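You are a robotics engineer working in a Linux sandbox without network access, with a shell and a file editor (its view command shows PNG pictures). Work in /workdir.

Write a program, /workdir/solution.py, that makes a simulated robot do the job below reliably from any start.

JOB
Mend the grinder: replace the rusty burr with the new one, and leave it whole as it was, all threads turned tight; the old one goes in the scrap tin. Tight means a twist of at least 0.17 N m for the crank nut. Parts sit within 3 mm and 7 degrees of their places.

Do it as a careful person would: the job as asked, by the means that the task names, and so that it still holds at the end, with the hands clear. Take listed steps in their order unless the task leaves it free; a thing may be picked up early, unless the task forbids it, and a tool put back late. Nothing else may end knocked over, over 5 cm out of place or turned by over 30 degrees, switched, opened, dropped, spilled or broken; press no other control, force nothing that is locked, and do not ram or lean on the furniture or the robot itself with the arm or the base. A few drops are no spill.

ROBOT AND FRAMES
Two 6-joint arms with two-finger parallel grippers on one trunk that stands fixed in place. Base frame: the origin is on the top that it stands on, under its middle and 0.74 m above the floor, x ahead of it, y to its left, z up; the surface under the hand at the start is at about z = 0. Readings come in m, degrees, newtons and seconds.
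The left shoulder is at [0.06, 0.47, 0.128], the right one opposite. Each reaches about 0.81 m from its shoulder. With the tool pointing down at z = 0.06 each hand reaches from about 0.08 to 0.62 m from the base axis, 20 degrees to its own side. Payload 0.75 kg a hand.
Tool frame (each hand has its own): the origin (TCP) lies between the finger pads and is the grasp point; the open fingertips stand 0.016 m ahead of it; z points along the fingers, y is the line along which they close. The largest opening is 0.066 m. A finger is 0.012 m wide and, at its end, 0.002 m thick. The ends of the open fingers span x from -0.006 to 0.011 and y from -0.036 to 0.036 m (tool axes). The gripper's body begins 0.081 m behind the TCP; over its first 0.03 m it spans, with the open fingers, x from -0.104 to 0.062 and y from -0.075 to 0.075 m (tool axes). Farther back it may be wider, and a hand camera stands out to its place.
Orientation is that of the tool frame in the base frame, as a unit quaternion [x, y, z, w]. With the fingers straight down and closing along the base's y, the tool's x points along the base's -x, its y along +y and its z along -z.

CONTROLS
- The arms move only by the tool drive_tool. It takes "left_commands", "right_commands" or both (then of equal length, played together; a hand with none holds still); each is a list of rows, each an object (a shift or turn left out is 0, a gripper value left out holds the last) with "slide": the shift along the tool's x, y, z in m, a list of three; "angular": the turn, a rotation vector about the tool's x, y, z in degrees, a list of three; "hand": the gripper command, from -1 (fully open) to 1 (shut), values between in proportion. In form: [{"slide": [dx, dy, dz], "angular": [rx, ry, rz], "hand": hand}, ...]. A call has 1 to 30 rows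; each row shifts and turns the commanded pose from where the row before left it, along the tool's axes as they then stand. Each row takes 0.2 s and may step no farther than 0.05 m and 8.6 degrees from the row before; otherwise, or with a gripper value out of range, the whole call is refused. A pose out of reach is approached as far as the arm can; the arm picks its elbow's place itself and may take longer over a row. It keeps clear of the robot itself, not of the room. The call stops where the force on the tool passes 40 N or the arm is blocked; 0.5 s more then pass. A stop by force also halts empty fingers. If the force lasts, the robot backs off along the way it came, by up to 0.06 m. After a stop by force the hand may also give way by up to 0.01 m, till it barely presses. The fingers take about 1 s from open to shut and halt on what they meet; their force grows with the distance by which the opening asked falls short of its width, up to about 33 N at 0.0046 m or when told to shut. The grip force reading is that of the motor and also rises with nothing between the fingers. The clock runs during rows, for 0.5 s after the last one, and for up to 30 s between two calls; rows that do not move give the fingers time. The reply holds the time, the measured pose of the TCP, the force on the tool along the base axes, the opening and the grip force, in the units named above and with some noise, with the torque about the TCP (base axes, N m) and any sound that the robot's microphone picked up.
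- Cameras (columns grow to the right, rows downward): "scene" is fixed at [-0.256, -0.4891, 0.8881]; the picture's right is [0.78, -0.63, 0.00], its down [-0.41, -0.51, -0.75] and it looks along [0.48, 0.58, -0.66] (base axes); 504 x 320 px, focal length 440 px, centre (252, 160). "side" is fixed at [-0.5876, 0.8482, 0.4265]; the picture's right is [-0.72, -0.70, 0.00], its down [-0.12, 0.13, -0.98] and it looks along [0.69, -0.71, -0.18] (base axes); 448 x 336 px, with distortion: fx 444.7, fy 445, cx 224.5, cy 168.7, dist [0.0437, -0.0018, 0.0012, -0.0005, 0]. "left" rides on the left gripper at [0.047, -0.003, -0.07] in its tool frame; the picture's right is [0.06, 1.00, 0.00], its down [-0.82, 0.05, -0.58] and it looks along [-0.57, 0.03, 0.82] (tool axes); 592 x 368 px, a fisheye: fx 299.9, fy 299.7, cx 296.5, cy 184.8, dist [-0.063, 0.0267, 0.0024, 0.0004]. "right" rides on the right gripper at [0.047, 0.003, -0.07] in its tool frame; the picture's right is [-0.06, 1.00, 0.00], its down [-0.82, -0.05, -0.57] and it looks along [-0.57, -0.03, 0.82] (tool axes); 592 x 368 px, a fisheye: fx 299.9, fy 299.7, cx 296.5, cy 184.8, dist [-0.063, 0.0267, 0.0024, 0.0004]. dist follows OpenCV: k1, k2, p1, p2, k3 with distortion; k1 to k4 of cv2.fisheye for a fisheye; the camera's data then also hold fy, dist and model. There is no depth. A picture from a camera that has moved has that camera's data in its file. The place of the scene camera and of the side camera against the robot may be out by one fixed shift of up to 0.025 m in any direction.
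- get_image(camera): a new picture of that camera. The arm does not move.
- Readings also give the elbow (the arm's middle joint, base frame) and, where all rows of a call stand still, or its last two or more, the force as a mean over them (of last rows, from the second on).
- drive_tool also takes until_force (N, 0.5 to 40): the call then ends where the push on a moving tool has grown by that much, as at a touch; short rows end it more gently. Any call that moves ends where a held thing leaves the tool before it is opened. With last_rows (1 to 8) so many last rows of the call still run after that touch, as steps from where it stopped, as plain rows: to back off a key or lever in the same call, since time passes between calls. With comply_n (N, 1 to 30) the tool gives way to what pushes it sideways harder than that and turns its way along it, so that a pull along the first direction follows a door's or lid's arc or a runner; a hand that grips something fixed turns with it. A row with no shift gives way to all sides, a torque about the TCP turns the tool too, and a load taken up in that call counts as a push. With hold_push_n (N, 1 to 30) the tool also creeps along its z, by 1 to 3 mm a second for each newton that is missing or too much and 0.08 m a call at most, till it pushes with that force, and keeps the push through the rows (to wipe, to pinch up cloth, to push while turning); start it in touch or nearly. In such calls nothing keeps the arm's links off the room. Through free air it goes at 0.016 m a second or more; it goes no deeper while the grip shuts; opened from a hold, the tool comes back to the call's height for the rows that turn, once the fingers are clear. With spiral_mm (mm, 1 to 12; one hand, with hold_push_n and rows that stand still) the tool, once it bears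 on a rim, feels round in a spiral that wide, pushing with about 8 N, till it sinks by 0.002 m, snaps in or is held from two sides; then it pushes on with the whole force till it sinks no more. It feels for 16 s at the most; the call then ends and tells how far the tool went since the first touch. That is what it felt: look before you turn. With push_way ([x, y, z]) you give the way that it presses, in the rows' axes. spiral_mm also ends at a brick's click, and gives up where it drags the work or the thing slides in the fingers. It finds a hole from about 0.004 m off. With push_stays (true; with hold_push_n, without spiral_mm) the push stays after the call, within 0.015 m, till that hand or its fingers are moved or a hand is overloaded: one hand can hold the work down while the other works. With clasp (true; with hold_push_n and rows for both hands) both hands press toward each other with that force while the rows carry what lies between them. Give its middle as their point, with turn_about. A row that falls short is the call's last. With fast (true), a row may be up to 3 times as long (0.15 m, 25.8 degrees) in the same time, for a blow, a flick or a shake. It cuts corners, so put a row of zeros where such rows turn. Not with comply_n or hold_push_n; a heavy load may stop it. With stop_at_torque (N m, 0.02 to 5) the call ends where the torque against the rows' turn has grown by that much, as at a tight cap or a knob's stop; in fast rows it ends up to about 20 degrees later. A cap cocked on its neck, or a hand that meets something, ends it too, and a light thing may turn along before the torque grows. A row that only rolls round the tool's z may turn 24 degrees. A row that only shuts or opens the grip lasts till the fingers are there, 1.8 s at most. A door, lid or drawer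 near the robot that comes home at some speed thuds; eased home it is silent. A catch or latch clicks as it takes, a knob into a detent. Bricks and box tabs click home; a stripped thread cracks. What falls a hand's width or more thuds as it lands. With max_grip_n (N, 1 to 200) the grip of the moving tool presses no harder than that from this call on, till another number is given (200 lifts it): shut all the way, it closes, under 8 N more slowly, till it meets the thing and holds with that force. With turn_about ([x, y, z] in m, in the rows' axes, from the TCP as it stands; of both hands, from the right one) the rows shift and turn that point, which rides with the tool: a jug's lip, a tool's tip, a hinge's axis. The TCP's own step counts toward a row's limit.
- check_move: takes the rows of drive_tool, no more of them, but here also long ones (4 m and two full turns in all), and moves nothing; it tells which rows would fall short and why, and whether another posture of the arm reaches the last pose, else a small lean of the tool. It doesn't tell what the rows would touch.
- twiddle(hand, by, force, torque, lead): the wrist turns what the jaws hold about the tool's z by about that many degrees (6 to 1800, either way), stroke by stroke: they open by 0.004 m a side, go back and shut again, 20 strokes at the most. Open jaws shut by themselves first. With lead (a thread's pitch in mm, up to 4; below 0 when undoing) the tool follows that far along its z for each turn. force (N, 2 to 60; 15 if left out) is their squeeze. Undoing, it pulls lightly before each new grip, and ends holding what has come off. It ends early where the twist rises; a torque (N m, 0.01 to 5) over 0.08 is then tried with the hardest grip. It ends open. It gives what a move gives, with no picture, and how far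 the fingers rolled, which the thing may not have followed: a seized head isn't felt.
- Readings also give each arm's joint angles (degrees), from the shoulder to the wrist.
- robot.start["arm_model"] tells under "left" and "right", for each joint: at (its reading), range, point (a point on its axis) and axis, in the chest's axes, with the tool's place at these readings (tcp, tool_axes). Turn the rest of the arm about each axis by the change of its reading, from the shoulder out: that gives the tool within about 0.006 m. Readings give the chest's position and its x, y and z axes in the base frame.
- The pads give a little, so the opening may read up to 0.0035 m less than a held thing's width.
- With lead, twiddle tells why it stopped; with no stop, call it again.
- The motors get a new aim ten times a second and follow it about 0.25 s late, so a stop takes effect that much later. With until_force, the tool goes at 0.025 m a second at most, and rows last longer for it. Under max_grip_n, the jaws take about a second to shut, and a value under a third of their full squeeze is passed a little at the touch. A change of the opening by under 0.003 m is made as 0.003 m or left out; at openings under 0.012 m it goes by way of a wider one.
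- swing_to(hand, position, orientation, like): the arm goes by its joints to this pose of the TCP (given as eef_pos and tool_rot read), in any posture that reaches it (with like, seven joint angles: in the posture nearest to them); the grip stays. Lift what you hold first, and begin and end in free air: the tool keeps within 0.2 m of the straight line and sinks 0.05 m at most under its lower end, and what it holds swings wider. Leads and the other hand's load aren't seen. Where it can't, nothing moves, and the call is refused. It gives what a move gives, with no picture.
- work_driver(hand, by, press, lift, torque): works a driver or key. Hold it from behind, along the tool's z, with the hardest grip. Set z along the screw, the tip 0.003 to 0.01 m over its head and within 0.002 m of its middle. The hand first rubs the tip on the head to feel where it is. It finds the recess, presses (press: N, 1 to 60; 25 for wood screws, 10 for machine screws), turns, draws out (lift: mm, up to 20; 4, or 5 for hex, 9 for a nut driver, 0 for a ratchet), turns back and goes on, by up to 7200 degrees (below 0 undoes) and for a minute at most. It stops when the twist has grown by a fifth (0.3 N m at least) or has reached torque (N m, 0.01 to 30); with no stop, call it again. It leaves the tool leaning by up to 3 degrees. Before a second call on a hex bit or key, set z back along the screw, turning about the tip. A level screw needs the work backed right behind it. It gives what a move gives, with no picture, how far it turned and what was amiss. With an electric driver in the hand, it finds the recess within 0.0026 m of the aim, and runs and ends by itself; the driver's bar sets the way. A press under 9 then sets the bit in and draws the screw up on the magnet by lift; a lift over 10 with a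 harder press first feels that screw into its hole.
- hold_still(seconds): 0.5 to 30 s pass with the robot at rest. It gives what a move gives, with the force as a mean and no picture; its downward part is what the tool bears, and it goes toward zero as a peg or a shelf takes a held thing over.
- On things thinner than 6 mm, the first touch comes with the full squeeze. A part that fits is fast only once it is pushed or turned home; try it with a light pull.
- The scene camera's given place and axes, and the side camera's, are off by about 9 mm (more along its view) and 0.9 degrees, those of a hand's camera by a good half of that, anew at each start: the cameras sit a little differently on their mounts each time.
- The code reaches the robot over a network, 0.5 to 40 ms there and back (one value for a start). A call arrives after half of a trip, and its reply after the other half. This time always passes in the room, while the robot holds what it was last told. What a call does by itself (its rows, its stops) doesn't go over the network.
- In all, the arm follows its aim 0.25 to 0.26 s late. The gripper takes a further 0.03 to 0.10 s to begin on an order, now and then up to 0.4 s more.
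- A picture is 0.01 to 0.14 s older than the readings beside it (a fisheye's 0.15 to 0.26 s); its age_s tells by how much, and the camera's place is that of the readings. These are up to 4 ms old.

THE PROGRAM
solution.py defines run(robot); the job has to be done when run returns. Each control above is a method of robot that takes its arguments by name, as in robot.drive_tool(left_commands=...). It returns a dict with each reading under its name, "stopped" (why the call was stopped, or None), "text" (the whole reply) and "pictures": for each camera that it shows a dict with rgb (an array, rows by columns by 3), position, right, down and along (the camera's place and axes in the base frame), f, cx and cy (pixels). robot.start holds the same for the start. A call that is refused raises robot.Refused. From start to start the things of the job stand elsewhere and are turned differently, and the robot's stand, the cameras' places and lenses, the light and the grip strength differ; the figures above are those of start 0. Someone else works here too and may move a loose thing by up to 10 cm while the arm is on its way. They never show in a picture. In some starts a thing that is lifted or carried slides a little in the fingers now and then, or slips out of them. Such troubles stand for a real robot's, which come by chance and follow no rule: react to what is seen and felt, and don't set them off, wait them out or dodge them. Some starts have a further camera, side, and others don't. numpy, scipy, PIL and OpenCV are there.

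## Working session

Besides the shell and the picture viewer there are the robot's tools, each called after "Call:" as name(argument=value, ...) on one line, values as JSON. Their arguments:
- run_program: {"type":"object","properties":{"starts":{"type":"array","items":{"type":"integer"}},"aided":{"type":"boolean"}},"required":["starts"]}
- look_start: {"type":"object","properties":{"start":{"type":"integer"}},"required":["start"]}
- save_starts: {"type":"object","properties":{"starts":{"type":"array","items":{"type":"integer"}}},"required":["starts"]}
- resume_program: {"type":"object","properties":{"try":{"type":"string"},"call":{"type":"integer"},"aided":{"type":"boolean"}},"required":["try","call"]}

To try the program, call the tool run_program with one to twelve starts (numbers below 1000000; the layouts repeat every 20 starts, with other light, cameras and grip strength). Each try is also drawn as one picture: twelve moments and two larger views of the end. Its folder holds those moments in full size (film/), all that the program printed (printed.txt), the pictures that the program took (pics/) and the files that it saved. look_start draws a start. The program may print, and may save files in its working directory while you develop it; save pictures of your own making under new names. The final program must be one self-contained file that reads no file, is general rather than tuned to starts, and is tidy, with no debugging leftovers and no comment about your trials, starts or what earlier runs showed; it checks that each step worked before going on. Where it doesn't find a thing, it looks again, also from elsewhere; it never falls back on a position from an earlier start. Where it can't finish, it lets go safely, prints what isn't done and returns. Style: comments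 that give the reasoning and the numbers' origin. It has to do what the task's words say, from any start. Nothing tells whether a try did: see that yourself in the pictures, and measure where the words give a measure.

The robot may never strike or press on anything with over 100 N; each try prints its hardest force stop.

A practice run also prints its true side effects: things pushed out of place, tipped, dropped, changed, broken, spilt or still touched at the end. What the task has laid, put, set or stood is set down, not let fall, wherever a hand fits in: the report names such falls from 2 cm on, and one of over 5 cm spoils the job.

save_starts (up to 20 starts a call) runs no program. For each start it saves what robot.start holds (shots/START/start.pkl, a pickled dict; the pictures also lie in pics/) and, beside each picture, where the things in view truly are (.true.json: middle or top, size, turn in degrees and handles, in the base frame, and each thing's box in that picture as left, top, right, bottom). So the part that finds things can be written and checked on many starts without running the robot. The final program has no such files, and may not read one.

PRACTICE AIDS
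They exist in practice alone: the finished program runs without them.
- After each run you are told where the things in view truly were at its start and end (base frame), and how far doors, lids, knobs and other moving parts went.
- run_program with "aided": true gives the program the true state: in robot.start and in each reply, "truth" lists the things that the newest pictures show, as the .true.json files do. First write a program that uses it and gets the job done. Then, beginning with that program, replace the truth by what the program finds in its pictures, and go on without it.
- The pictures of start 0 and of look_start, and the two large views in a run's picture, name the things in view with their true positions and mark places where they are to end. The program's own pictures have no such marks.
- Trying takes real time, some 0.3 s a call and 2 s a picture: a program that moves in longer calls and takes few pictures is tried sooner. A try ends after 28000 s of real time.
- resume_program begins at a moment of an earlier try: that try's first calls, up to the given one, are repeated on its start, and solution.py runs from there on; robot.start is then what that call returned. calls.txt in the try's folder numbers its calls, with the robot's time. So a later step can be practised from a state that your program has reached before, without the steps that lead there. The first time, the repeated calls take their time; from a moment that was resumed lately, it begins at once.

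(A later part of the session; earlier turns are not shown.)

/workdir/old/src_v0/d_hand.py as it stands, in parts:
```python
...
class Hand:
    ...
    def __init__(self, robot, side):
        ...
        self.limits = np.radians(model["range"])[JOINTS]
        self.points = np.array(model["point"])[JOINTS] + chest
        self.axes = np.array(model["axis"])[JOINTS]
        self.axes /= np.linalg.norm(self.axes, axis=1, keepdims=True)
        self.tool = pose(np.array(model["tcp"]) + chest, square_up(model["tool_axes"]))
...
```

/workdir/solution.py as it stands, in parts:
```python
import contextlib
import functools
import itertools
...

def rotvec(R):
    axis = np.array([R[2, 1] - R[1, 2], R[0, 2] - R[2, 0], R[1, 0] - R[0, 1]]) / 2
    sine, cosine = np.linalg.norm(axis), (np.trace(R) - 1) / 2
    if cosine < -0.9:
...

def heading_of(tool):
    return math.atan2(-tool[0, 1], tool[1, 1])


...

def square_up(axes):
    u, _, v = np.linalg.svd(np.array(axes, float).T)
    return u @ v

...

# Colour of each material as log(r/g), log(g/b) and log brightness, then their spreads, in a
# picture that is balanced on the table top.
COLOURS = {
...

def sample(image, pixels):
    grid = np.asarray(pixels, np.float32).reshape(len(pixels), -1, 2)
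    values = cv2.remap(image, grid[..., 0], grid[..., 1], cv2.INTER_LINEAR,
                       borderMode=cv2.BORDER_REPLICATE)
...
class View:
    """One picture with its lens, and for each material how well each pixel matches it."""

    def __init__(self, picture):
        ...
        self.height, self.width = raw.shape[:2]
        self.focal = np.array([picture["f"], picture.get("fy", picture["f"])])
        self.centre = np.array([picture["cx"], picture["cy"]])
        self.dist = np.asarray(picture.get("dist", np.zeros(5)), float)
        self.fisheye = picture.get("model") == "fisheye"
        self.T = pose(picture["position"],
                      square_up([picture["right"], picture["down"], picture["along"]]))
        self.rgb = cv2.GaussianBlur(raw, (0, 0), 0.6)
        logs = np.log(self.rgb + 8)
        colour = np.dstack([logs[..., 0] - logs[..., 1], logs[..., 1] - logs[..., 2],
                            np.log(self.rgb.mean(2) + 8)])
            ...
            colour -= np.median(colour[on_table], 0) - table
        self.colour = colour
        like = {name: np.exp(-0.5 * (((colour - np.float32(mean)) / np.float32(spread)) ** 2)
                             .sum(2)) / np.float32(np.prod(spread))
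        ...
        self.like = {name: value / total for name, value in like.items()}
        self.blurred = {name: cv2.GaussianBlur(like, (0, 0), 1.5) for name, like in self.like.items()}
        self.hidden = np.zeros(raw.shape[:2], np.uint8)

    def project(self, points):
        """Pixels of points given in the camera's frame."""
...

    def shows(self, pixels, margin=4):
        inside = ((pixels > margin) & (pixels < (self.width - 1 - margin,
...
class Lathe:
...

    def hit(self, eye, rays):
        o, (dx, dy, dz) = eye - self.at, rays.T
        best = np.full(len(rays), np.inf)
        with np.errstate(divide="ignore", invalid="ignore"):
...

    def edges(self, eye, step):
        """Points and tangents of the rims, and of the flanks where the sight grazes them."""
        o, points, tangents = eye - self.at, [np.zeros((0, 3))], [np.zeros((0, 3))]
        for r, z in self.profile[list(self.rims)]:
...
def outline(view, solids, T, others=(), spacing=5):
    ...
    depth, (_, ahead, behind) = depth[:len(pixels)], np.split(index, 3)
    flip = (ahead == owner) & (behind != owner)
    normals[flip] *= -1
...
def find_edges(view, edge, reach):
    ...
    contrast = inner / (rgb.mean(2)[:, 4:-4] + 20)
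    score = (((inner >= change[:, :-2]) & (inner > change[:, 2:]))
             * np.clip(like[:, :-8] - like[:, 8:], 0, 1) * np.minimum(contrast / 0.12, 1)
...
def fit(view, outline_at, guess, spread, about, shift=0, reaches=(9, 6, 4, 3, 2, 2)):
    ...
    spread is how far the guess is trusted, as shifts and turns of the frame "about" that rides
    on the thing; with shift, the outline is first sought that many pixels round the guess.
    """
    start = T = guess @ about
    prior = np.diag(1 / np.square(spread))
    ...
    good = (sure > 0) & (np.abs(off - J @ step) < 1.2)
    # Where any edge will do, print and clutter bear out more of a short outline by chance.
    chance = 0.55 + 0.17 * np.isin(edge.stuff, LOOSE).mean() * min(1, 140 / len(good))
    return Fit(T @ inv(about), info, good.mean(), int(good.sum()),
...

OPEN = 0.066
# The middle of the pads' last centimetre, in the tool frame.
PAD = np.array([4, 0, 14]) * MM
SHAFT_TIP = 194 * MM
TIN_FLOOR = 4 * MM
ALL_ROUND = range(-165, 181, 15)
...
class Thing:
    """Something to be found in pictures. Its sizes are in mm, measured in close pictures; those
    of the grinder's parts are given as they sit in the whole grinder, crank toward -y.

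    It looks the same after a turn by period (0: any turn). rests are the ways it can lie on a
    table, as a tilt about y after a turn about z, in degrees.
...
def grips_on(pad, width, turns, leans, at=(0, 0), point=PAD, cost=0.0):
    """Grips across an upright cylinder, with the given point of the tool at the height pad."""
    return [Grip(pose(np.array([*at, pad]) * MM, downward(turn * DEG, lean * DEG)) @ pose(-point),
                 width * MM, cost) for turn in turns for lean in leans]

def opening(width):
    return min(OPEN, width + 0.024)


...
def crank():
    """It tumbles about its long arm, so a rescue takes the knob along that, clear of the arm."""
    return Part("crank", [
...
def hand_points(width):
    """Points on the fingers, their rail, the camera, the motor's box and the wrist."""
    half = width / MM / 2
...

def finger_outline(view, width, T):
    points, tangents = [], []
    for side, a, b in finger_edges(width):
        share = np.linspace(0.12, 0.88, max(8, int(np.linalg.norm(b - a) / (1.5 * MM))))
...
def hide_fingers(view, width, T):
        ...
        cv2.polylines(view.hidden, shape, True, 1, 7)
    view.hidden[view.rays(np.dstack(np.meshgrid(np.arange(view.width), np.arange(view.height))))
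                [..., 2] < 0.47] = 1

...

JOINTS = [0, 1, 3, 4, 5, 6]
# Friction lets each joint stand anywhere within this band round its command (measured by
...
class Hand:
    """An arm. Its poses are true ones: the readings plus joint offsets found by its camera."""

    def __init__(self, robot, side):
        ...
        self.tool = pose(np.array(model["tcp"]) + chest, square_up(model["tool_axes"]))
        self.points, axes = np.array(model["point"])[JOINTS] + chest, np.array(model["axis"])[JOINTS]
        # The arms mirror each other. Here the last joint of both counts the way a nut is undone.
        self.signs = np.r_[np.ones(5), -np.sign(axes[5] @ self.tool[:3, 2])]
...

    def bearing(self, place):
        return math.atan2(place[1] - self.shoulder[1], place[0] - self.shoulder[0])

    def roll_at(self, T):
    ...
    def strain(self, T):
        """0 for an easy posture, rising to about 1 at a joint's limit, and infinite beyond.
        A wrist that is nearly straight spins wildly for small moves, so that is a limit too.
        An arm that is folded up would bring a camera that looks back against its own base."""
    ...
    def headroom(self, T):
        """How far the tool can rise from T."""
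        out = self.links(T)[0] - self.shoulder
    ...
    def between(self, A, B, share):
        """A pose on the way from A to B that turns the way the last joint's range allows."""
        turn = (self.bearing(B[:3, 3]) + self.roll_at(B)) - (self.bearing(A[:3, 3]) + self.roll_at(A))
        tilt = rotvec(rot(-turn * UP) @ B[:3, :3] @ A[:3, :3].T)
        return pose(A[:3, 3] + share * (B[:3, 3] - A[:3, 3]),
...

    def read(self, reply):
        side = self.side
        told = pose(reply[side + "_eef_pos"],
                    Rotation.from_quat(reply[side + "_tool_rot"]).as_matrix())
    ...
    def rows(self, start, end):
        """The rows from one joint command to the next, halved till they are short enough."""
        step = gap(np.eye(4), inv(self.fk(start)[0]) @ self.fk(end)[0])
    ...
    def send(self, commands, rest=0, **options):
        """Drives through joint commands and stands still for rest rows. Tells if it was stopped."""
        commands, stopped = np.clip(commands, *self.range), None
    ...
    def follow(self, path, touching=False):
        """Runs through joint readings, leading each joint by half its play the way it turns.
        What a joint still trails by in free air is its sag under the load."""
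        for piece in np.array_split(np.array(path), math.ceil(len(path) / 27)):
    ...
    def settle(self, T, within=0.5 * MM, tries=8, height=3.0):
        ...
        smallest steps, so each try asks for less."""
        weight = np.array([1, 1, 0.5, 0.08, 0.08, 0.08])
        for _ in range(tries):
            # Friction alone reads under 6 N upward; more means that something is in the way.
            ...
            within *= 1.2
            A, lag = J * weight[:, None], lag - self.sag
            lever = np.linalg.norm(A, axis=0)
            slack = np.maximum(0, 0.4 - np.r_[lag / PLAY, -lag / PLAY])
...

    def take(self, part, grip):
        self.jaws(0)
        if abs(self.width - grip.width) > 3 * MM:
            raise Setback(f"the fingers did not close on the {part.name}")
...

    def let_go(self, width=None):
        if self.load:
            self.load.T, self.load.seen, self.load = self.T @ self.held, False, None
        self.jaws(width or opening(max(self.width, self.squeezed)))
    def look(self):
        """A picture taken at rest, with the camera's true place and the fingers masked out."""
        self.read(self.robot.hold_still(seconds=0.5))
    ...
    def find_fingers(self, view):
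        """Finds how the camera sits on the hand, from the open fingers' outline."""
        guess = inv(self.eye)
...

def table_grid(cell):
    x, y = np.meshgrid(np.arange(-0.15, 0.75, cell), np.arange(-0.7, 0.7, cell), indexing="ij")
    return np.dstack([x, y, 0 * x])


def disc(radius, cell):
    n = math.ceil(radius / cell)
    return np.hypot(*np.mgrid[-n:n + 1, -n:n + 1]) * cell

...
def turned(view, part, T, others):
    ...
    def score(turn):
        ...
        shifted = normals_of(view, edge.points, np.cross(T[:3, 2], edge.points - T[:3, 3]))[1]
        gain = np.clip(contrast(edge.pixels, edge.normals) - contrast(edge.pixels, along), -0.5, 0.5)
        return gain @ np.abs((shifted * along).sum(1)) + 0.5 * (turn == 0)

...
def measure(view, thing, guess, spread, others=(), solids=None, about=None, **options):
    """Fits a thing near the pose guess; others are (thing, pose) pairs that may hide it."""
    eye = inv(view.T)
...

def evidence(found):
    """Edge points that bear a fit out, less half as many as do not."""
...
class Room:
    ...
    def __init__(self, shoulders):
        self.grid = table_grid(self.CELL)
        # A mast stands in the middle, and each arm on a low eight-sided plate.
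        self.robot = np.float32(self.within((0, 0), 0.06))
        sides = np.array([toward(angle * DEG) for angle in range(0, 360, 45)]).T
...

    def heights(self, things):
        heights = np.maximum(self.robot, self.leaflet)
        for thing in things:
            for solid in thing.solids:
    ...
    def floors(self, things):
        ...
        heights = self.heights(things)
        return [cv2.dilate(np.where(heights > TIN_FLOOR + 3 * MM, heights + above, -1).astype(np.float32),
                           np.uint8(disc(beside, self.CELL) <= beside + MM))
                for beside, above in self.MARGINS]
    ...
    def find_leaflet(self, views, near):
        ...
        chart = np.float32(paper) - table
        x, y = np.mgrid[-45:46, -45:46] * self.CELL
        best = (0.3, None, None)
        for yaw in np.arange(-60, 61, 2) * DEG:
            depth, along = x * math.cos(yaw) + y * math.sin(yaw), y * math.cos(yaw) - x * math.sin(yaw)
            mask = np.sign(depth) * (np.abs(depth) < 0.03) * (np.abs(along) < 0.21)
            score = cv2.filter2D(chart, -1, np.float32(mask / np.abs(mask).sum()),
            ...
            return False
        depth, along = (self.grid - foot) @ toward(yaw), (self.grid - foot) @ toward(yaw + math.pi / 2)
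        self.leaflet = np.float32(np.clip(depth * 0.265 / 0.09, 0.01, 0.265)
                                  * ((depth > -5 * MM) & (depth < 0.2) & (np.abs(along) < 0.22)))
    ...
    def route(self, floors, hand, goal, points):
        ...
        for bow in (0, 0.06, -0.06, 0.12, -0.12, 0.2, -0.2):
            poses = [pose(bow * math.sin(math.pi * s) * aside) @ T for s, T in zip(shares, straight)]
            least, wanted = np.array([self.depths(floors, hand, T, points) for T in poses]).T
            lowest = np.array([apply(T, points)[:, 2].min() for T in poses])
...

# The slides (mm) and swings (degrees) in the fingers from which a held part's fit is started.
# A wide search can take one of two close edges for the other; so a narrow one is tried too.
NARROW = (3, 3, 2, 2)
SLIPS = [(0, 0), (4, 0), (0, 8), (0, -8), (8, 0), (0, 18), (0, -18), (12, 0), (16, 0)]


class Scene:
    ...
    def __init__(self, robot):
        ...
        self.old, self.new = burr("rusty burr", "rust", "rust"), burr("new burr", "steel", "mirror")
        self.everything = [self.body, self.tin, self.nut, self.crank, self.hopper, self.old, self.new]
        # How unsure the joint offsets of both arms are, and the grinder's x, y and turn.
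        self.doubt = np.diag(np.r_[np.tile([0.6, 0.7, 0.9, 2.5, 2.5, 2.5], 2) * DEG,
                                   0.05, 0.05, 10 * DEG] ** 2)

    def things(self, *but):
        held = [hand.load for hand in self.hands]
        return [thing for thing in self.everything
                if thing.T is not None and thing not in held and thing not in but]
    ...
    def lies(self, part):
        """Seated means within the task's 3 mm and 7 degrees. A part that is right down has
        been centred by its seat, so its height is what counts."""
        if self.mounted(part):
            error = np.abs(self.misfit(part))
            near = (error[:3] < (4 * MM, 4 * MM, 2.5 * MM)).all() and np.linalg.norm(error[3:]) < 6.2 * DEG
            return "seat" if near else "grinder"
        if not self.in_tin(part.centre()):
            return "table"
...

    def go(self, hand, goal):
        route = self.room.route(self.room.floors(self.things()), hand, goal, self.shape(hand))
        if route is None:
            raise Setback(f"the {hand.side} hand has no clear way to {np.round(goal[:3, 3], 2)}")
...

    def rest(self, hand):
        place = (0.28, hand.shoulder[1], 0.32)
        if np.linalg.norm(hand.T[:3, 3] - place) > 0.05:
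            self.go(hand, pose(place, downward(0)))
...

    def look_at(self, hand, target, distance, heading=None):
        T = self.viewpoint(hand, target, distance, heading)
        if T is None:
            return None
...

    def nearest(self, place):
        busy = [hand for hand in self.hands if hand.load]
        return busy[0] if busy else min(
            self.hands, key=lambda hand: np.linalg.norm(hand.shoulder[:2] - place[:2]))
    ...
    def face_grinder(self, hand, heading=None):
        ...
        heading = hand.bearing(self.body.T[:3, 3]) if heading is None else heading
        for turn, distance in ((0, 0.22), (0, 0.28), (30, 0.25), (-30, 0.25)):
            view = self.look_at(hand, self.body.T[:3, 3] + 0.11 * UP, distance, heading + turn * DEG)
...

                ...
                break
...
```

```bash
cd /workdir && python3 - <<'E'
import sys; sys.path.insert(0,'dev')
from ed import *
# ---- a
sub(A,'''import contextlib
''','''"""Mends the grinder: nut, crank and hopper come off, the rusty burr goes into the scrap tin, the
new burr takes its place, and hopper, crank and nut go back on.

The arms are soft and their readings are degrees off, while the parts fit the shaft within a
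millimetre. So everything is measured with the hands' own cameras, by laying the outline of a
simple solid model on the picture. The grinder stands fast and serves to correct the readings;
a held part is measured in the fingers just before it goes on. Each part is looked at again after
it has been let go, and is taken up anew from wherever it lies if it is not where it belongs.

Lengths are in metres and angles in radians unless a comment says otherwise.
"""

import contextlib
''')
sub(A,'''def rotvec(R):
''','''def rotvec(R):
    """The rotation vector; the quick formula fails near half a turn."""
''')
sub(A,'''def heading_of(tool):
''','''def heading_of(tool):
    """The way the hand's camera looks, told by the line along which the fingers close."""
''')
sub(A,'''def square_up(axes):
''','''def square_up(axes):
    """The rotation nearest to three axes that are given to a few decimals."""
''')
# ---- b
sub(B,'''# Colour of each material as log(r/g), log(g/b) and log brightness, then their spreads, in a
# picture that is balanced on the table top.''','''# Colour of each material as log(r/g), log(g/b) and log brightness, then their spreads. They are
# sampled from pictures balanced on the table top, which takes out the light and the colour cast.''')
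sub(B,'''def sample(image, pixels):
''','''def sample(image, pixels):
    """The image's values at an array of (column, row) pairs, between the pixels too."""
''')
sub(B,'''    """One picture with its lens, and for each material how well each pixel matches it."""''',
'''    """A hand's fisheye picture, and for each material how well each pixel matches it."""''')
sub(B,'''        self.focal = np.array([picture["f"], picture.get("fy", picture["f"])])''','''        self.focal = np.array([picture["f"], picture["fy"]])''')
sub(B,'''        self.dist = np.asarray(picture.get("dist", np.zeros(5)), float)
        self.fisheye = picture.get("model") == "fisheye"
''','''        self.dist = picture["dist"]
''')
sub(B,'''        self.colour = colour
''','')
sub(B,'''        logs = np.log(self.rgb + 8)
''','''        # 8 grey levels are added so that the grain of dark pixels does not count as colour.
        logs = np.log(self.rgb + 8)
''')
sub(B,'''        self.blurred = {name: cv2.GaussianBlur(like, (0, 0), 1.5) for name, like in self.like.items()}
''','''        self.blurred = {name: cv2.GaussianBlur(self.like[name], (0, 0), 1.5) for name in like}
''')
between(B,'''    def project(self, points):''','''    def shows(''','''    def stretch(self, angle):
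        """By how much the lens stretches an angle from its axis (OpenCV's fisheye model)."""
        k, square = self.dist, angle * angle
        return 1 + square * (k[0] + square * (k[1] + square * (k[2] + square * k[3])))

    def project(self, points):
        """Pixels of points given in the camera's frame."""
        X = np.asarray(points, float)
        r = np.hypot(X[..., 0], X[..., 1]) + 1e-12
        angle = np.minimum(np.arctan2(r, X[..., 2]), 1.5)
        return X[..., :2] * (angle * self.stretch(angle) / r)[..., None] * self.focal + self.centre

    def rays(self, pixels):
        """Unit rays in the camera's frame."""
        xy = (np.asarray(pixels, float) - self.centre) / self.focal
        angle = r = np.linalg.norm(xy, axis=-1, keepdims=True) + 1e-12
        for _ in range(6):
            angle = r / self.stretch(angle)
        return np.concatenate([xy / r * np.sin(angle), np.cos(angle)], -1)

''')
sub(B,'''    def hit(self, eye, rays):
        o, (dx''','''    def hit(self, eye, rays):
        """How far from eye each ray first meets the solid."""
        o, (dx''')
sub(B,'''    def hit(self, eye, rays):
        with np''','''    def hit(self, eye, rays):
        """How far from eye each ray first meets the block."""
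        with np''')
sub(B,'''    def edges(self, eye, step):
        points, tangents = [], []
''','''    def edges(self, _eye, step):
        """Points and tangents of the twelve edges, which are the same from anywhere."""
        points, tangents = [], []
''')
sub(B,'''    flip = (ahead == owner)''','''    # Rays a pixel to either side of an edge tell what lies within and without it.
    flip = (ahead == owner)''')
sub(B,'''    score = (((inner >=''','''    # An edge is a peak of change at which the material stops. A contrast of 12 % stands clear
    # of the grain and counts in full; among equals the stronger and the nearer one wins.
    score = (((inner >=''')
sub(B,'''    on the thing; with shift, the outline is first sought that many pixels round the guess.
''','''    on the thing; with shift, the outline is first sought that many pixels round the guess.
    Then its points seek their edges within ever smaller reaches, in pixels.
''')
sub(B,'''    # Where any edge will do, print and clutter bear out more of a short outline by chance.
''','''    # Print and clutter can bear out half of any outline by chance, and more of a short one for
    # which any edge will do.
''')
# ---- c
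sub(C,'''OPEN = 0.066
''','''# The fingers' largest opening.
OPEN = 0.066
''')
sub(C,'''SHAFT_TIP = 194 * MM
''','''# Heights over the table.
SHAFT_TIP = 194 * MM
''')
sub(C,'''    """Something to be found in pictures. Its sizes are in mm, measured in close pictures; those
    of the grinder's parts are given as they sit in the whole grinder, crank toward -y.
''','''    """Something to be found in pictures. Its sizes are in mm, measured in close pictures; those
    of the grinder's parts are given as they sit in the whole grinder, crank toward -y.
    T is its pose as last known, and seen tells whether nothing has happened to it since.
''')
sub(C,'''    """Grips across an upright cylinder, with the given point of the tool at the height pad."""''',
'''    """Grips across an upright cylinder, with the given point of the tool at the height pad.
    width is the opening that is read on it; it is a little under the size, as the pads give."""''')
sub(C,'''def opening(width):
''','''def opening(width):
    """12 mm to spare on each side: safe for the approach, yet clear of the neighbours."""
''')
sub(C,'''    """It tumbles about its long arm, so a rescue takes the knob along that, clear of the arm."""''',
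'''    """Its gates are the shaft's tip and the flat that drives it. A lean of 12 degrees shows the
    camera its hub. It tumbles about its long arm, so a rescue takes the knob."""''')
sub(C,'''    """Points on the fingers, their rail, the camera, the motor's box and the wrist."""''',
'''    """Points on the fingers, their rail, the camera, the motor's box and the wrist: x range,
    y range and z in mm, from the gripper's data and its pictures."""''')
sub(C,'''def finger_outline(view, width, T):
''','''def finger_outline(view, width, T):
    """The outline of the fingertips, with the tool at T in the camera's frame."""
''')
sub(C,'''    view.hidden[view.rays(np.dstack(np.meshgrid(np.arange(view.width), np.arange(view.height))))
                [..., 2] < 0.47] = 1''','''    # The lens shows nothing of use beyond 62 degrees from its axis.
    pixels = np.dstack(np.meshgrid(np.arange(view.width), np.arange(view.height)))
    view.hidden[view.rays(pixels)[..., 2] < math.cos(62 * DEG)] = 1''')
# ---- d
sub(D,'''JOINTS = [0''','''# Of the seven joint readings, the third is always 0.
JOINTS = [0''')
sub(D,'''    """An arm. Its poses are true ones: the readings plus joint offsets found by its camera."""''',
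'''    """An arm. Its poses are true ones: the readings q plus joint offsets found by its camera.

    eye is the camera's pose in the tool frame and held that of the load. squeezed is the opening
    at which the load was taken, clearest the share of its outline that its last measure showed.
    """''')
sub(D,'''        self.points, axes = np.array(model["point"])[JOINTS] + chest, np.array(model["axis"])[JOINTS]
''','''        self.points = np.array(model["point"])[JOINTS] + chest
        axes = np.array(model["axis"])[JOINTS]
''')
sub(D,'''    def bearing(self, place):
''','''    def bearing(self, place):
        """The direction of a place from the shoulder."""
''')
sub(D,'''        """0 for an easy posture, rising to about 1 at a joint's limit, and infinite beyond.
        A wrist''','''        """0 for an easy posture, rising to about 1 at a joint's limit, and infinite beyond; the
        limits are the ranges in arm_model less a few degrees for the offsets.
        A wrist''')
sub(D,'''        """How far the tool can rise from T."""''','''        """How far the tool can rise from T; nothing here needs it higher than 0.38 m."""''')
sub(D,'''        turn = (self.bearing(B[:3, 3]) + self.roll_at(B)) - (self.bearing(A[:3, 3]) + self.roll_at(A))
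''','''        turn = self.bearing(B[:3, 3]) + self.roll_at(B) - self.bearing(A[:3, 3]) - self.roll_at(A)
''')
sub(D,'''    def read(self, reply):
''','''    def read(self, reply):
        """Takes this arm's readings from a reply, and passes the reply on."""
''')
sub(D,'''        """The rows from one joint command to the next, halved till they are short enough."""''',
'''        """The rows from one joint command to the next, halved till drive_tool allows them."""''')
sub(D,'''        """Drives through joint commands and stands still for rest rows. Tells if it was stopped."""''',
'''        """Drives through joint commands and stands still for rest rows. Tells whether a stop on
        torque ended that; any other stop, or the loss of the load, is a setback."""''')
sub(D,'''        """Runs through joint readings, leading each joint by half its play the way it turns.
''','''        """Runs through joint readings, leading each joint by nearly half its play as it turns.
''')
sub(D,'''            A, lag = J * weight[:, None], lag - self.sag
''','''            # Each joint may go either way, at a cost that grows with the play it has to cross.
            A, lag = J * weight[:, None], lag - self.sag
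''')
sub(D,'''        weight = np.array([1, 1, 0.5, 0.08, 0.08, 0.08])
''','''        # A turn counts as the shift that it makes 0.08 m away, the length of the largest part.
        weight = np.array([1, 1, 0.5, 0.08, 0.08, 0.08])
''')
sub(D,'''    def take(self, part, grip):
''','''    def take(self, part, grip):
        """Shuts the fingers; the opening tells whether they hold the part as was meant."""
''')
sub(D,'''    def let_go(self, width=None):
''','''    def let_go(self, width=None):
        """Opens the fingers. Where the load then lies has to be seen anew."""
''')
sub(D,'''        """A picture taken at rest, with the camera's true place and the fingers masked out."""''',
'''        """A picture with the camera's true place and the fingers masked out. It is up to 0.26 s
        old, so the arm rests first."""''')
sub(D,'''        """Finds how the camera sits on the hand, from the open fingers' outline."""''',
'''        """Finds how the camera sits on the hand, from the open fingers' outline. Its given place
        may be out by a centimetre or more, so all shifts up to 22 mm are tried first."""''')
# ---- e
sub(E,'''def table_grid(cell):
''','''def table_grid(cell):
    """Places all over the table, as far as the arms reach."""
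''')
sub(E,'''def disc(radius, cell):
''','''def disc(radius, cell):
    """The distances from the middle of a square of cells that holds a circle."""
''')
sub(E,'''        gain = np.clip(contrast(edge.pixels, edge.normals) - contrast(edge.pixels, along), -0.5, 0.5)
        return gain @ np.abs''','''        gain = contrast(edge.pixels, edge.normals) - contrast(edge.pixels, along)
        return gain.clip(-0.5, 0.5) @ np.abs''')
sub(E,'''    """Fits a thing near the pose guess; others are (thing, pose) pairs that may hide it."""''',
'''    """Fits a thing near the pose guess, which is trusted to spread: three shifts in mm and three
    turns in degrees. others are (thing, pose) pairs that may hide it."""''')
sub(E,'''        # A mast stands in the middle, and each arm on a low eight-sided plate.
''','''        # A mast stands in the middle, and each arm on a low eight-sided plate (sizes as seen
        # in the fixed cameras' pictures).
''')
sub(E,'''    def heights(self, things):
''','''    def heights(self, things):
        """The map of what stands on the table: the robot, the leaflet and these things."""
''')
sub(E,'''        return [cv2.dilate(np.where(heights > TIN_FLOOR + 3 * MM, heights + above, -1).astype(np.float32),
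''','''        standing = heights > TIN_FLOOR + 3 * MM
        return [cv2.dilate(np.float32(np.where(standing, heights + above, -1)),
''')
sub(E,'''        x, y = np.mgrid[-45:46, -45:46] * self.CELL
''','''        patch = np.moveaxis(np.mgrid[-45:46, -45:46, :1], 0, -1)[:, :, 0] * self.CELL
''')
sub(E,'''            depth, along = x * math.cos(yaw) + y * math.sin(yaw), y * math.cos(yaw) - x * math.sin(yaw)
''','''            depth, along, _ = np.moveaxis(patch @ rot(yaw * UP), -1, 0)
''')
sub(E,'''        depth, along = (self.grid - foot) @ toward(yaw), (self.grid - foot) @ toward(yaw + math.pi / 2)
''','''        depth, along, _ = np.moveaxis((self.grid - foot) @ rot(yaw * UP), -1, 0)
''')
sub(E,'''            poses = [pose(bow * math.sin(math.pi * s) * aside) @ T for s, T in zip(shares, straight)]
''','''            poses = [pose(out * aside) @ T
                     for out, T in zip(bow * np.sin(math.pi * shares), straight)]
''')
# ---- f
sub(F,'''# The slides (mm) and swings (degrees) in the fingers from which a held part's fit is started.
# A wide search can take one of two close edges for the other; so a narrow one is tried too.
NARROW = (3, 3, 2, 2)
''','''# A wide search can take one of two close edges for the other; so a narrow one is tried too.
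NARROW = (3, 3, 2, 2)
# The slides (mm) and swings (degrees) in the fingers from which a held part's fit is started.
''')
sub(F,'''        self.everything = [self.body, self.tin, self.nut, self.crank, self.hopper, self.old, self.new]
        # How unsure the joint offsets of both arms are, and the grinder's x, y and turn.
''','''        self.everything = [self.body, self.tin, self.nut, self.crank, self.hopper,
                           self.old, self.new]
        self.leaflet_found = False
        # How unsure the joint offsets of both arms are, and the grinder's x, y and turn. The 2 to 6
        # degrees by which a hand is off come mostly from the light wrist.
''')
sub(F,'''        self.leaflet_found, views = False, []
        hands = sorted(self.hands, key=lambda hand: abs(hand.T[1, 3]))
        for hand in hands:
''','''        views = []
        for hand in sorted(self.hands, key=lambda hand: abs(hand.T[1, 3])):
''')
sub(F,'''    def things(self, *but):
''','''    def things(self, *but):
        """The things that are known to lie somewhere."""
''')
sub(F,'''        """Seated means within the task's 3 mm and 7 degrees. A part that is right down has
        been centred by its seat, so its height is what counts."""''','''        """Where a part is: in its "seat", elsewhere on the "grinder", on the "table", in the "tin"
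        or on its "brim". Seated means within the task's 3 mm and 7 degrees, less the measure's
        error. A part that is right down has been centred by its seat, so its height counts most."""''')
sub(F,'''            near = (error[:3] < (4 * MM, 4 * MM, 2.5 * MM)).all() and np.linalg.norm(error[3:]) < 6.2 * DEG
            return "seat" if near else "grinder"
''','''            near = (error[:3] < (4 * MM, 4 * MM, 2.5 * MM)).all()
            return "seat" if near and np.linalg.norm(error[3:]) < 6.2 * DEG else "grinder"
''')
sub(F,'''    def go(self, hand, goal):
''','''    def go(self, hand, goal):
        """Moves through free air; with a load at half the speed, so that it does not swing."""
''')
sub(F,'''    def rest(self, hand):
''','''    def rest(self, hand):
        """Straight before its shoulder, and higher than anything on the table."""
''')
sub(F,'''    def look_at(self, hand, target, distance, heading=None):
''','''    def look_at(self, hand, target, distance, heading=None):
        """A picture of a place, or None if the hand cannot get one."""
''')
sub(F,'''    def nearest(self, place):
''','''    def nearest(self, place):
        """The hand to look at a place with: one that holds something stays in charge."""
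''')
sub(F,'''        for turn, distance in ((0, 0.22), (0, 0.28), (30, 0.25), (-30, 0.25)):
            view = self.look_at(hand, self.body.T[:3, 3] + 0.11 * UP, distance, heading + turn * DEG)
''','''        for turn, distance in ((0, 0.22), (0, 0.28), (30, 0.25), (-30, 0.25)):
            top = self.body.T[:3, 3] + 0.11 * UP
            view = self.look_at(hand, top, distance, heading + turn * DEG)
''')
sub(F,'''                best = max(best, found, refit(guess, reaches=NARROW), key=lambda f: f.share * f.sure)
''','''                best = max(best, found, refit(guess, reaches=NARROW), key=clearness)
''')
sub(F,'''            best = max(found, best, key=lambda f: f.share * f.sure)
''','''            best = max(found, best, key=clearness)
''')
sub(E,'''def evidence(found):''','''def clearness(found):
    return found.share * found.sure


def evidence(found):''')
sub(F,'''            found = refit(raised(pad @ pose(R=rot([0, swing * DEG, 0])) @ inv(pad) @ was, -slide * MM))
''','''            swung = pad @ pose(R=rot([0, swing * DEG, 0])) @ inv(pad) @ was
            found = refit(raised(swung, -slide * MM))
''')
sub(F,'''        places = [np.array([x, y, 0.0]) for x in (0.12, 0.27, 0.42) for y in np.linspace(-0.4, 0.4, 6)]
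''','''        places = [np.array([x, y, 0.0])
                  for x in (0.12, 0.27, 0.42) for y in np.linspace(-0.4, 0.4, 6)]
''')
sub(F,'''            for out, heading in ((0.05, 0), (0.2, 0)):
                view = self.look_at(hand, place + (0.05, out * np.sign(hand.shoulder[1]), 0), 0.38, heading)
''','''            for out in np.sign(hand.shoulder[1]) * np.array([0.05, 0.2]):
                view = self.look_at(hand, place + (0.05, out, 0), 0.38, heading=0)
''')
sub(F,'''        """A close look, which tells a thing from a chance likeness to it."""''','''        """A close look, which tells a thing from a chance likeness to it: from there even the
        nut shows some 50 edge points."""''')
sub(F,'''    def spot(self, view, thing):
''','''    def spot(self, view, thing):
        """Notes where a picture shows a loose thing; tells whether it does."""
''')
sub(F,'''        side, blob = np.sign(hand.shoulder[1]), self.body.blobs[0]
''','''        side, blob = np.sign(hand.shoulder[1]), self.body.blobs[0]
        # The places looked at cover what both arms reach, from the middle outward.
''')
# ---- g
sub(G,'''PITCH = 1 * MM
THREAD = 6 * MM
STROKE = 160 * DEG
NUT_OPEN = 0.036
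TIGHT = 0.17
TRIES = 12
''','''# The nut's M6 thread: its pitch, and how far the nut rises till it is free.
PITCH, THREAD = 1 * MM, 6 * MM
# The last joint turns 170 degrees either way.
STROKE = 160 * DEG
# The fingers pass round the nut with 5 mm to spare on each side.
NUT_OPEN = 0.036
# The task's twist for a tight nut, in N m.
TIGHT = 0.17
# Rounds of looking, taking and putting for one part: enough to turn it over and to lose it twice.
TRIES = 12
''')
sub(G,'''    for i, angle in enumerate(range(first, first + 360, 120))]


''','''    for i, angle in enumerate(range(first, first + 360, 120))]

''')
sub(G,'''    """Takes the parts from place to place."""

    tight = False
''','''    """Takes the parts from place to place. Its costs only rank choices: 1 is about as bad as a
    joint near its limit or a hand that leans by 45 degrees."""

    # Whether the nut has been felt to come tight since it was last turned loose.
    tight = False
''')
sub(G,'''                P = part.lying(place, rot((hand.bearing(place) + turn * DEG - facing) * UP) @ laying)
''','''                yaw = hand.bearing(place) + turn * DEG - facing
                P = part.lying(place, rot(yaw * UP) @ laying)
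''')
sub(G,'''            doubtful, covered = (cv2.blur(np.float32(chart), (9, 9)) for chart in (~bare, shown & ~bare))
''','''            doubtful = cv2.blur(np.float32(~bare), (9, 9))
            covered = cv2.blur(np.float32(shown & ~bare), (9, 9))
''')
sub(G,'''        """Where the tool has to go for a grip, by a new picture."""''','''        """Where the tool has to go for a grip, by a new picture. If that has changed by over
        25 mm or 20 degrees, the part has been moved and the grip is planned anew."""''')
sub(G,'''    def upright_on_shaft(self, part):
''','''    def upright_on_shaft(self, part):
        """The pose that the shaft will give a part once the fingers hold it."""
''')
sub(G,'''    def height(self, hand, T):
''','''    def height(self, hand, T):
        """How far the tool is above T."""
''')
sub(G,'''    def lower(self, hand, T, height):
''','''    def lower(self, hand, T, height):
        """Centres the tool over T and takes it straight down to that height above it."""
''')
sub(G,'''        """A light pull; a longer one if the soft arm made little force of that.''','''        """A light pull; a longer one if the soft arm made under 11 N of that.''')
sub(G,'''        On a nut that is still fast the fingers would walk off, so the twist ends a long stroke."""''',
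'''        On a nut that is still fast the fingers would walk off, so the twist ends a long stroke.
        The wrist's own friction reads about 0.1 N m; six turns take seven strokes."""''')
sub(G,'''    def done(self, part, where):
''','''    def done(self, part, where):
        """Whether a part is where it is wanted; the nut has to be tight there as well."""
''')
sub(G,'''    def steps(self):
''','''    def steps(self):
        """The job in its order: what each step is called, and what does it."""
''')
E
python3 build.py final && awk 'length>100 {print FNR": "length": "$0}' solution.py | cut -c1-160; grep -n "fisheye" dev/*.py show.py | cut -c1-120; python3 - <<'E'
import json,pickle
s=pickle.load(open('/workdir/shots/0/start.pkl','rb')); print(s['arm_model']['left']['range'], s['pictures']['left'].keys(), s['pictures']['left']['dist'])
E
```

```text
2099 lines
dev/geo.py:32:    if view.fisheye: im=im[::-1,::-1]
dev/load.py:10:    if view.fisheye: im=im[::-1,::-1]
dev/vis.py:10:        self.dist = np.asarray(pic.get('dist', np.zeros(5)), float); self.fisheye = pic.get('model') == 'f
dev/vis.py:14:        if self.fisheye:
dev/vis.py:25:            t2 = t * t; t = d / (1 + t2 * (k[0] + t2 * (k[1] + (t2 * (k[2] + t2 * k[3]) if self.fisheye el
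dev/vis.py:26:        if not self.fisheye: t = np.arctan(t)
[[-175.0, 175.0], [-104.0, 70.0], [0.0, 0.0], [2.0, 178.0], [-175.0, 175.0], [-105.0, 126.0], [-175.0, 175.0]] dict_keys(['position', 'right', 'down', 'along', 'f', 'cx', 'cy', 'fy', 'dist', 'model', 'age_s', 'rgb']) [-0.063   0.0267  0.0024  0.0004]
```

```bash
cd /workdir && sed -i 's/    if view.fisheye: im=im\[::-1,::-1\]/    im=im[::-1,::-1]/' dev/load.py && python3 - <<'E'
import sys; sys.path.insert(0,'dev')
from ed import *
sub(G,'''# The last joint turns 170 degrees either way.''','''# The last joint turns 175 degrees either way; some of that is kept for its offset and play.''')
sub(G,'''    # Whether the nut has been felt to come tight since it was last turned loose.
    tight = False
''','''    # The twist at which the nut has been felt to come tight; 0 till then.
    tight = 0.0
''')
sub(G,"part, self.tight = self.nut, False","part, self.tight = self.nut, 0.0")
sub(G,'''            elif left < 2 * PITCH and self.tighten(hand, np.median(idle or [0.13])):
                self.tight = True
                return self.release(hand)
''','''            elif left < 2 * PITCH:
                self.tight = self.tighten(hand, np.median(idle or [0.13]))
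            if self.tight:
                return self.release(hand)
''')
sub(G,'''        again as TIGHT, or as far over it as the fingers can hold. Each bite is short, since they
        walk off a nut that no longer turns."""''','''        again as TIGHT; a quarter will do if the fingers can hold no more. Each bite is short, since
        they walk off a nut that no longer turns. Tells the twist if it is enough, else 0."""''')
sub(G,'''                    return True
            say("  not tight"''','''                    return best
            say("  not tight"''')
sub(G,"        return best > 1.25 * TIGHT\n","        return best if best > 1.25 * TIGHT else 0.0\n")
sub(G,'''            steps.pop(0)
''','''            steps.pop(0)
        print(f"The grinder is mended; its crank nut is turned to {job.tight:.2f} N m.")
''')
E
sed -n '/def screw_on/,/def done/p' src/g_job.py; python3 build.py dev
```

```text
    def screw_on(self, hand, left):
        """Strokes till the twist rises, then the last few degrees by feel."""
        idle, self.nut.seen = [], False
        for _ in range(14):
            rise, stopped = self.stroke(hand, -STROKE, step=8 * DEG, stop_at_torque=0.1)
            left = max(0, left + rise)
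            if not stopped:
                idle.append(hand.twist)
            elif left < 2 * PITCH:
                self.tight = self.tighten(hand, np.median(idle or [0.13]))
            if self.tight:
                return self.release(hand)
            self.new_bite(hand, STROKE, left)
        raise Setback("the nut does not come tight")

    def tighten(self, hand, idle):
        """Small steps from rest, till the twist beyond the wrist's idle friction is half as much
        again as TIGHT; a quarter will do if the fingers can hold no more. Each bite is short, since
        they walk off a nut that no longer turns. Tells the twist if it is enough, else 0."""
        best = 0
        for bite in range(3):
            self.new_bite(hand, (8 - 8 * bite) * DEG, 0)
            twists = [0]
            for _ in range(10):
                hand.roll(hand.command[5] - 2 * DEG)
                twists.append(hand.twist - idle)
                best = max(best, np.mean(twists[-2:]))
                if best > 1.5 * TIGHT:
                    say("  tight", idle, np.array(twists), hand.width)  #D
                    return best
            say("  not tight", idle, np.array(twists), hand.width)  #D
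        return best if best > 1.25 * TIGHT else 0.0

    # ------------------------------------------------------------ the steps

    def done(self, part, where):
2194 lines
```

```bash
cd /workdir && python3 - <<'E'
import sys; sys.path.insert(0,'dev')
from ed import *
sub(G,"        idle, self.nut.seen = [], False\n","        idle, self.nut.seen, self.tight = [], False, 0.0\n")
E
python3 build.py dev; cat dev/brief.sh
```

```text
2194 lines
#!/bin/bash
# brief.sh NNN : one summary block per start
for d in /workdir/runs/$1_*; do echo "== $(basename $d) $(tail -1 $d/out.txt | cut -c1-60) pecks $(grep -c ' peck ' $d/out.txt) asbefore $(grep -c 'as before' $d/out.txt)"; grep -E "SETBACK|STOPPED|not tight|not weighed" $d/out.txt | cut -c1-150; done
```

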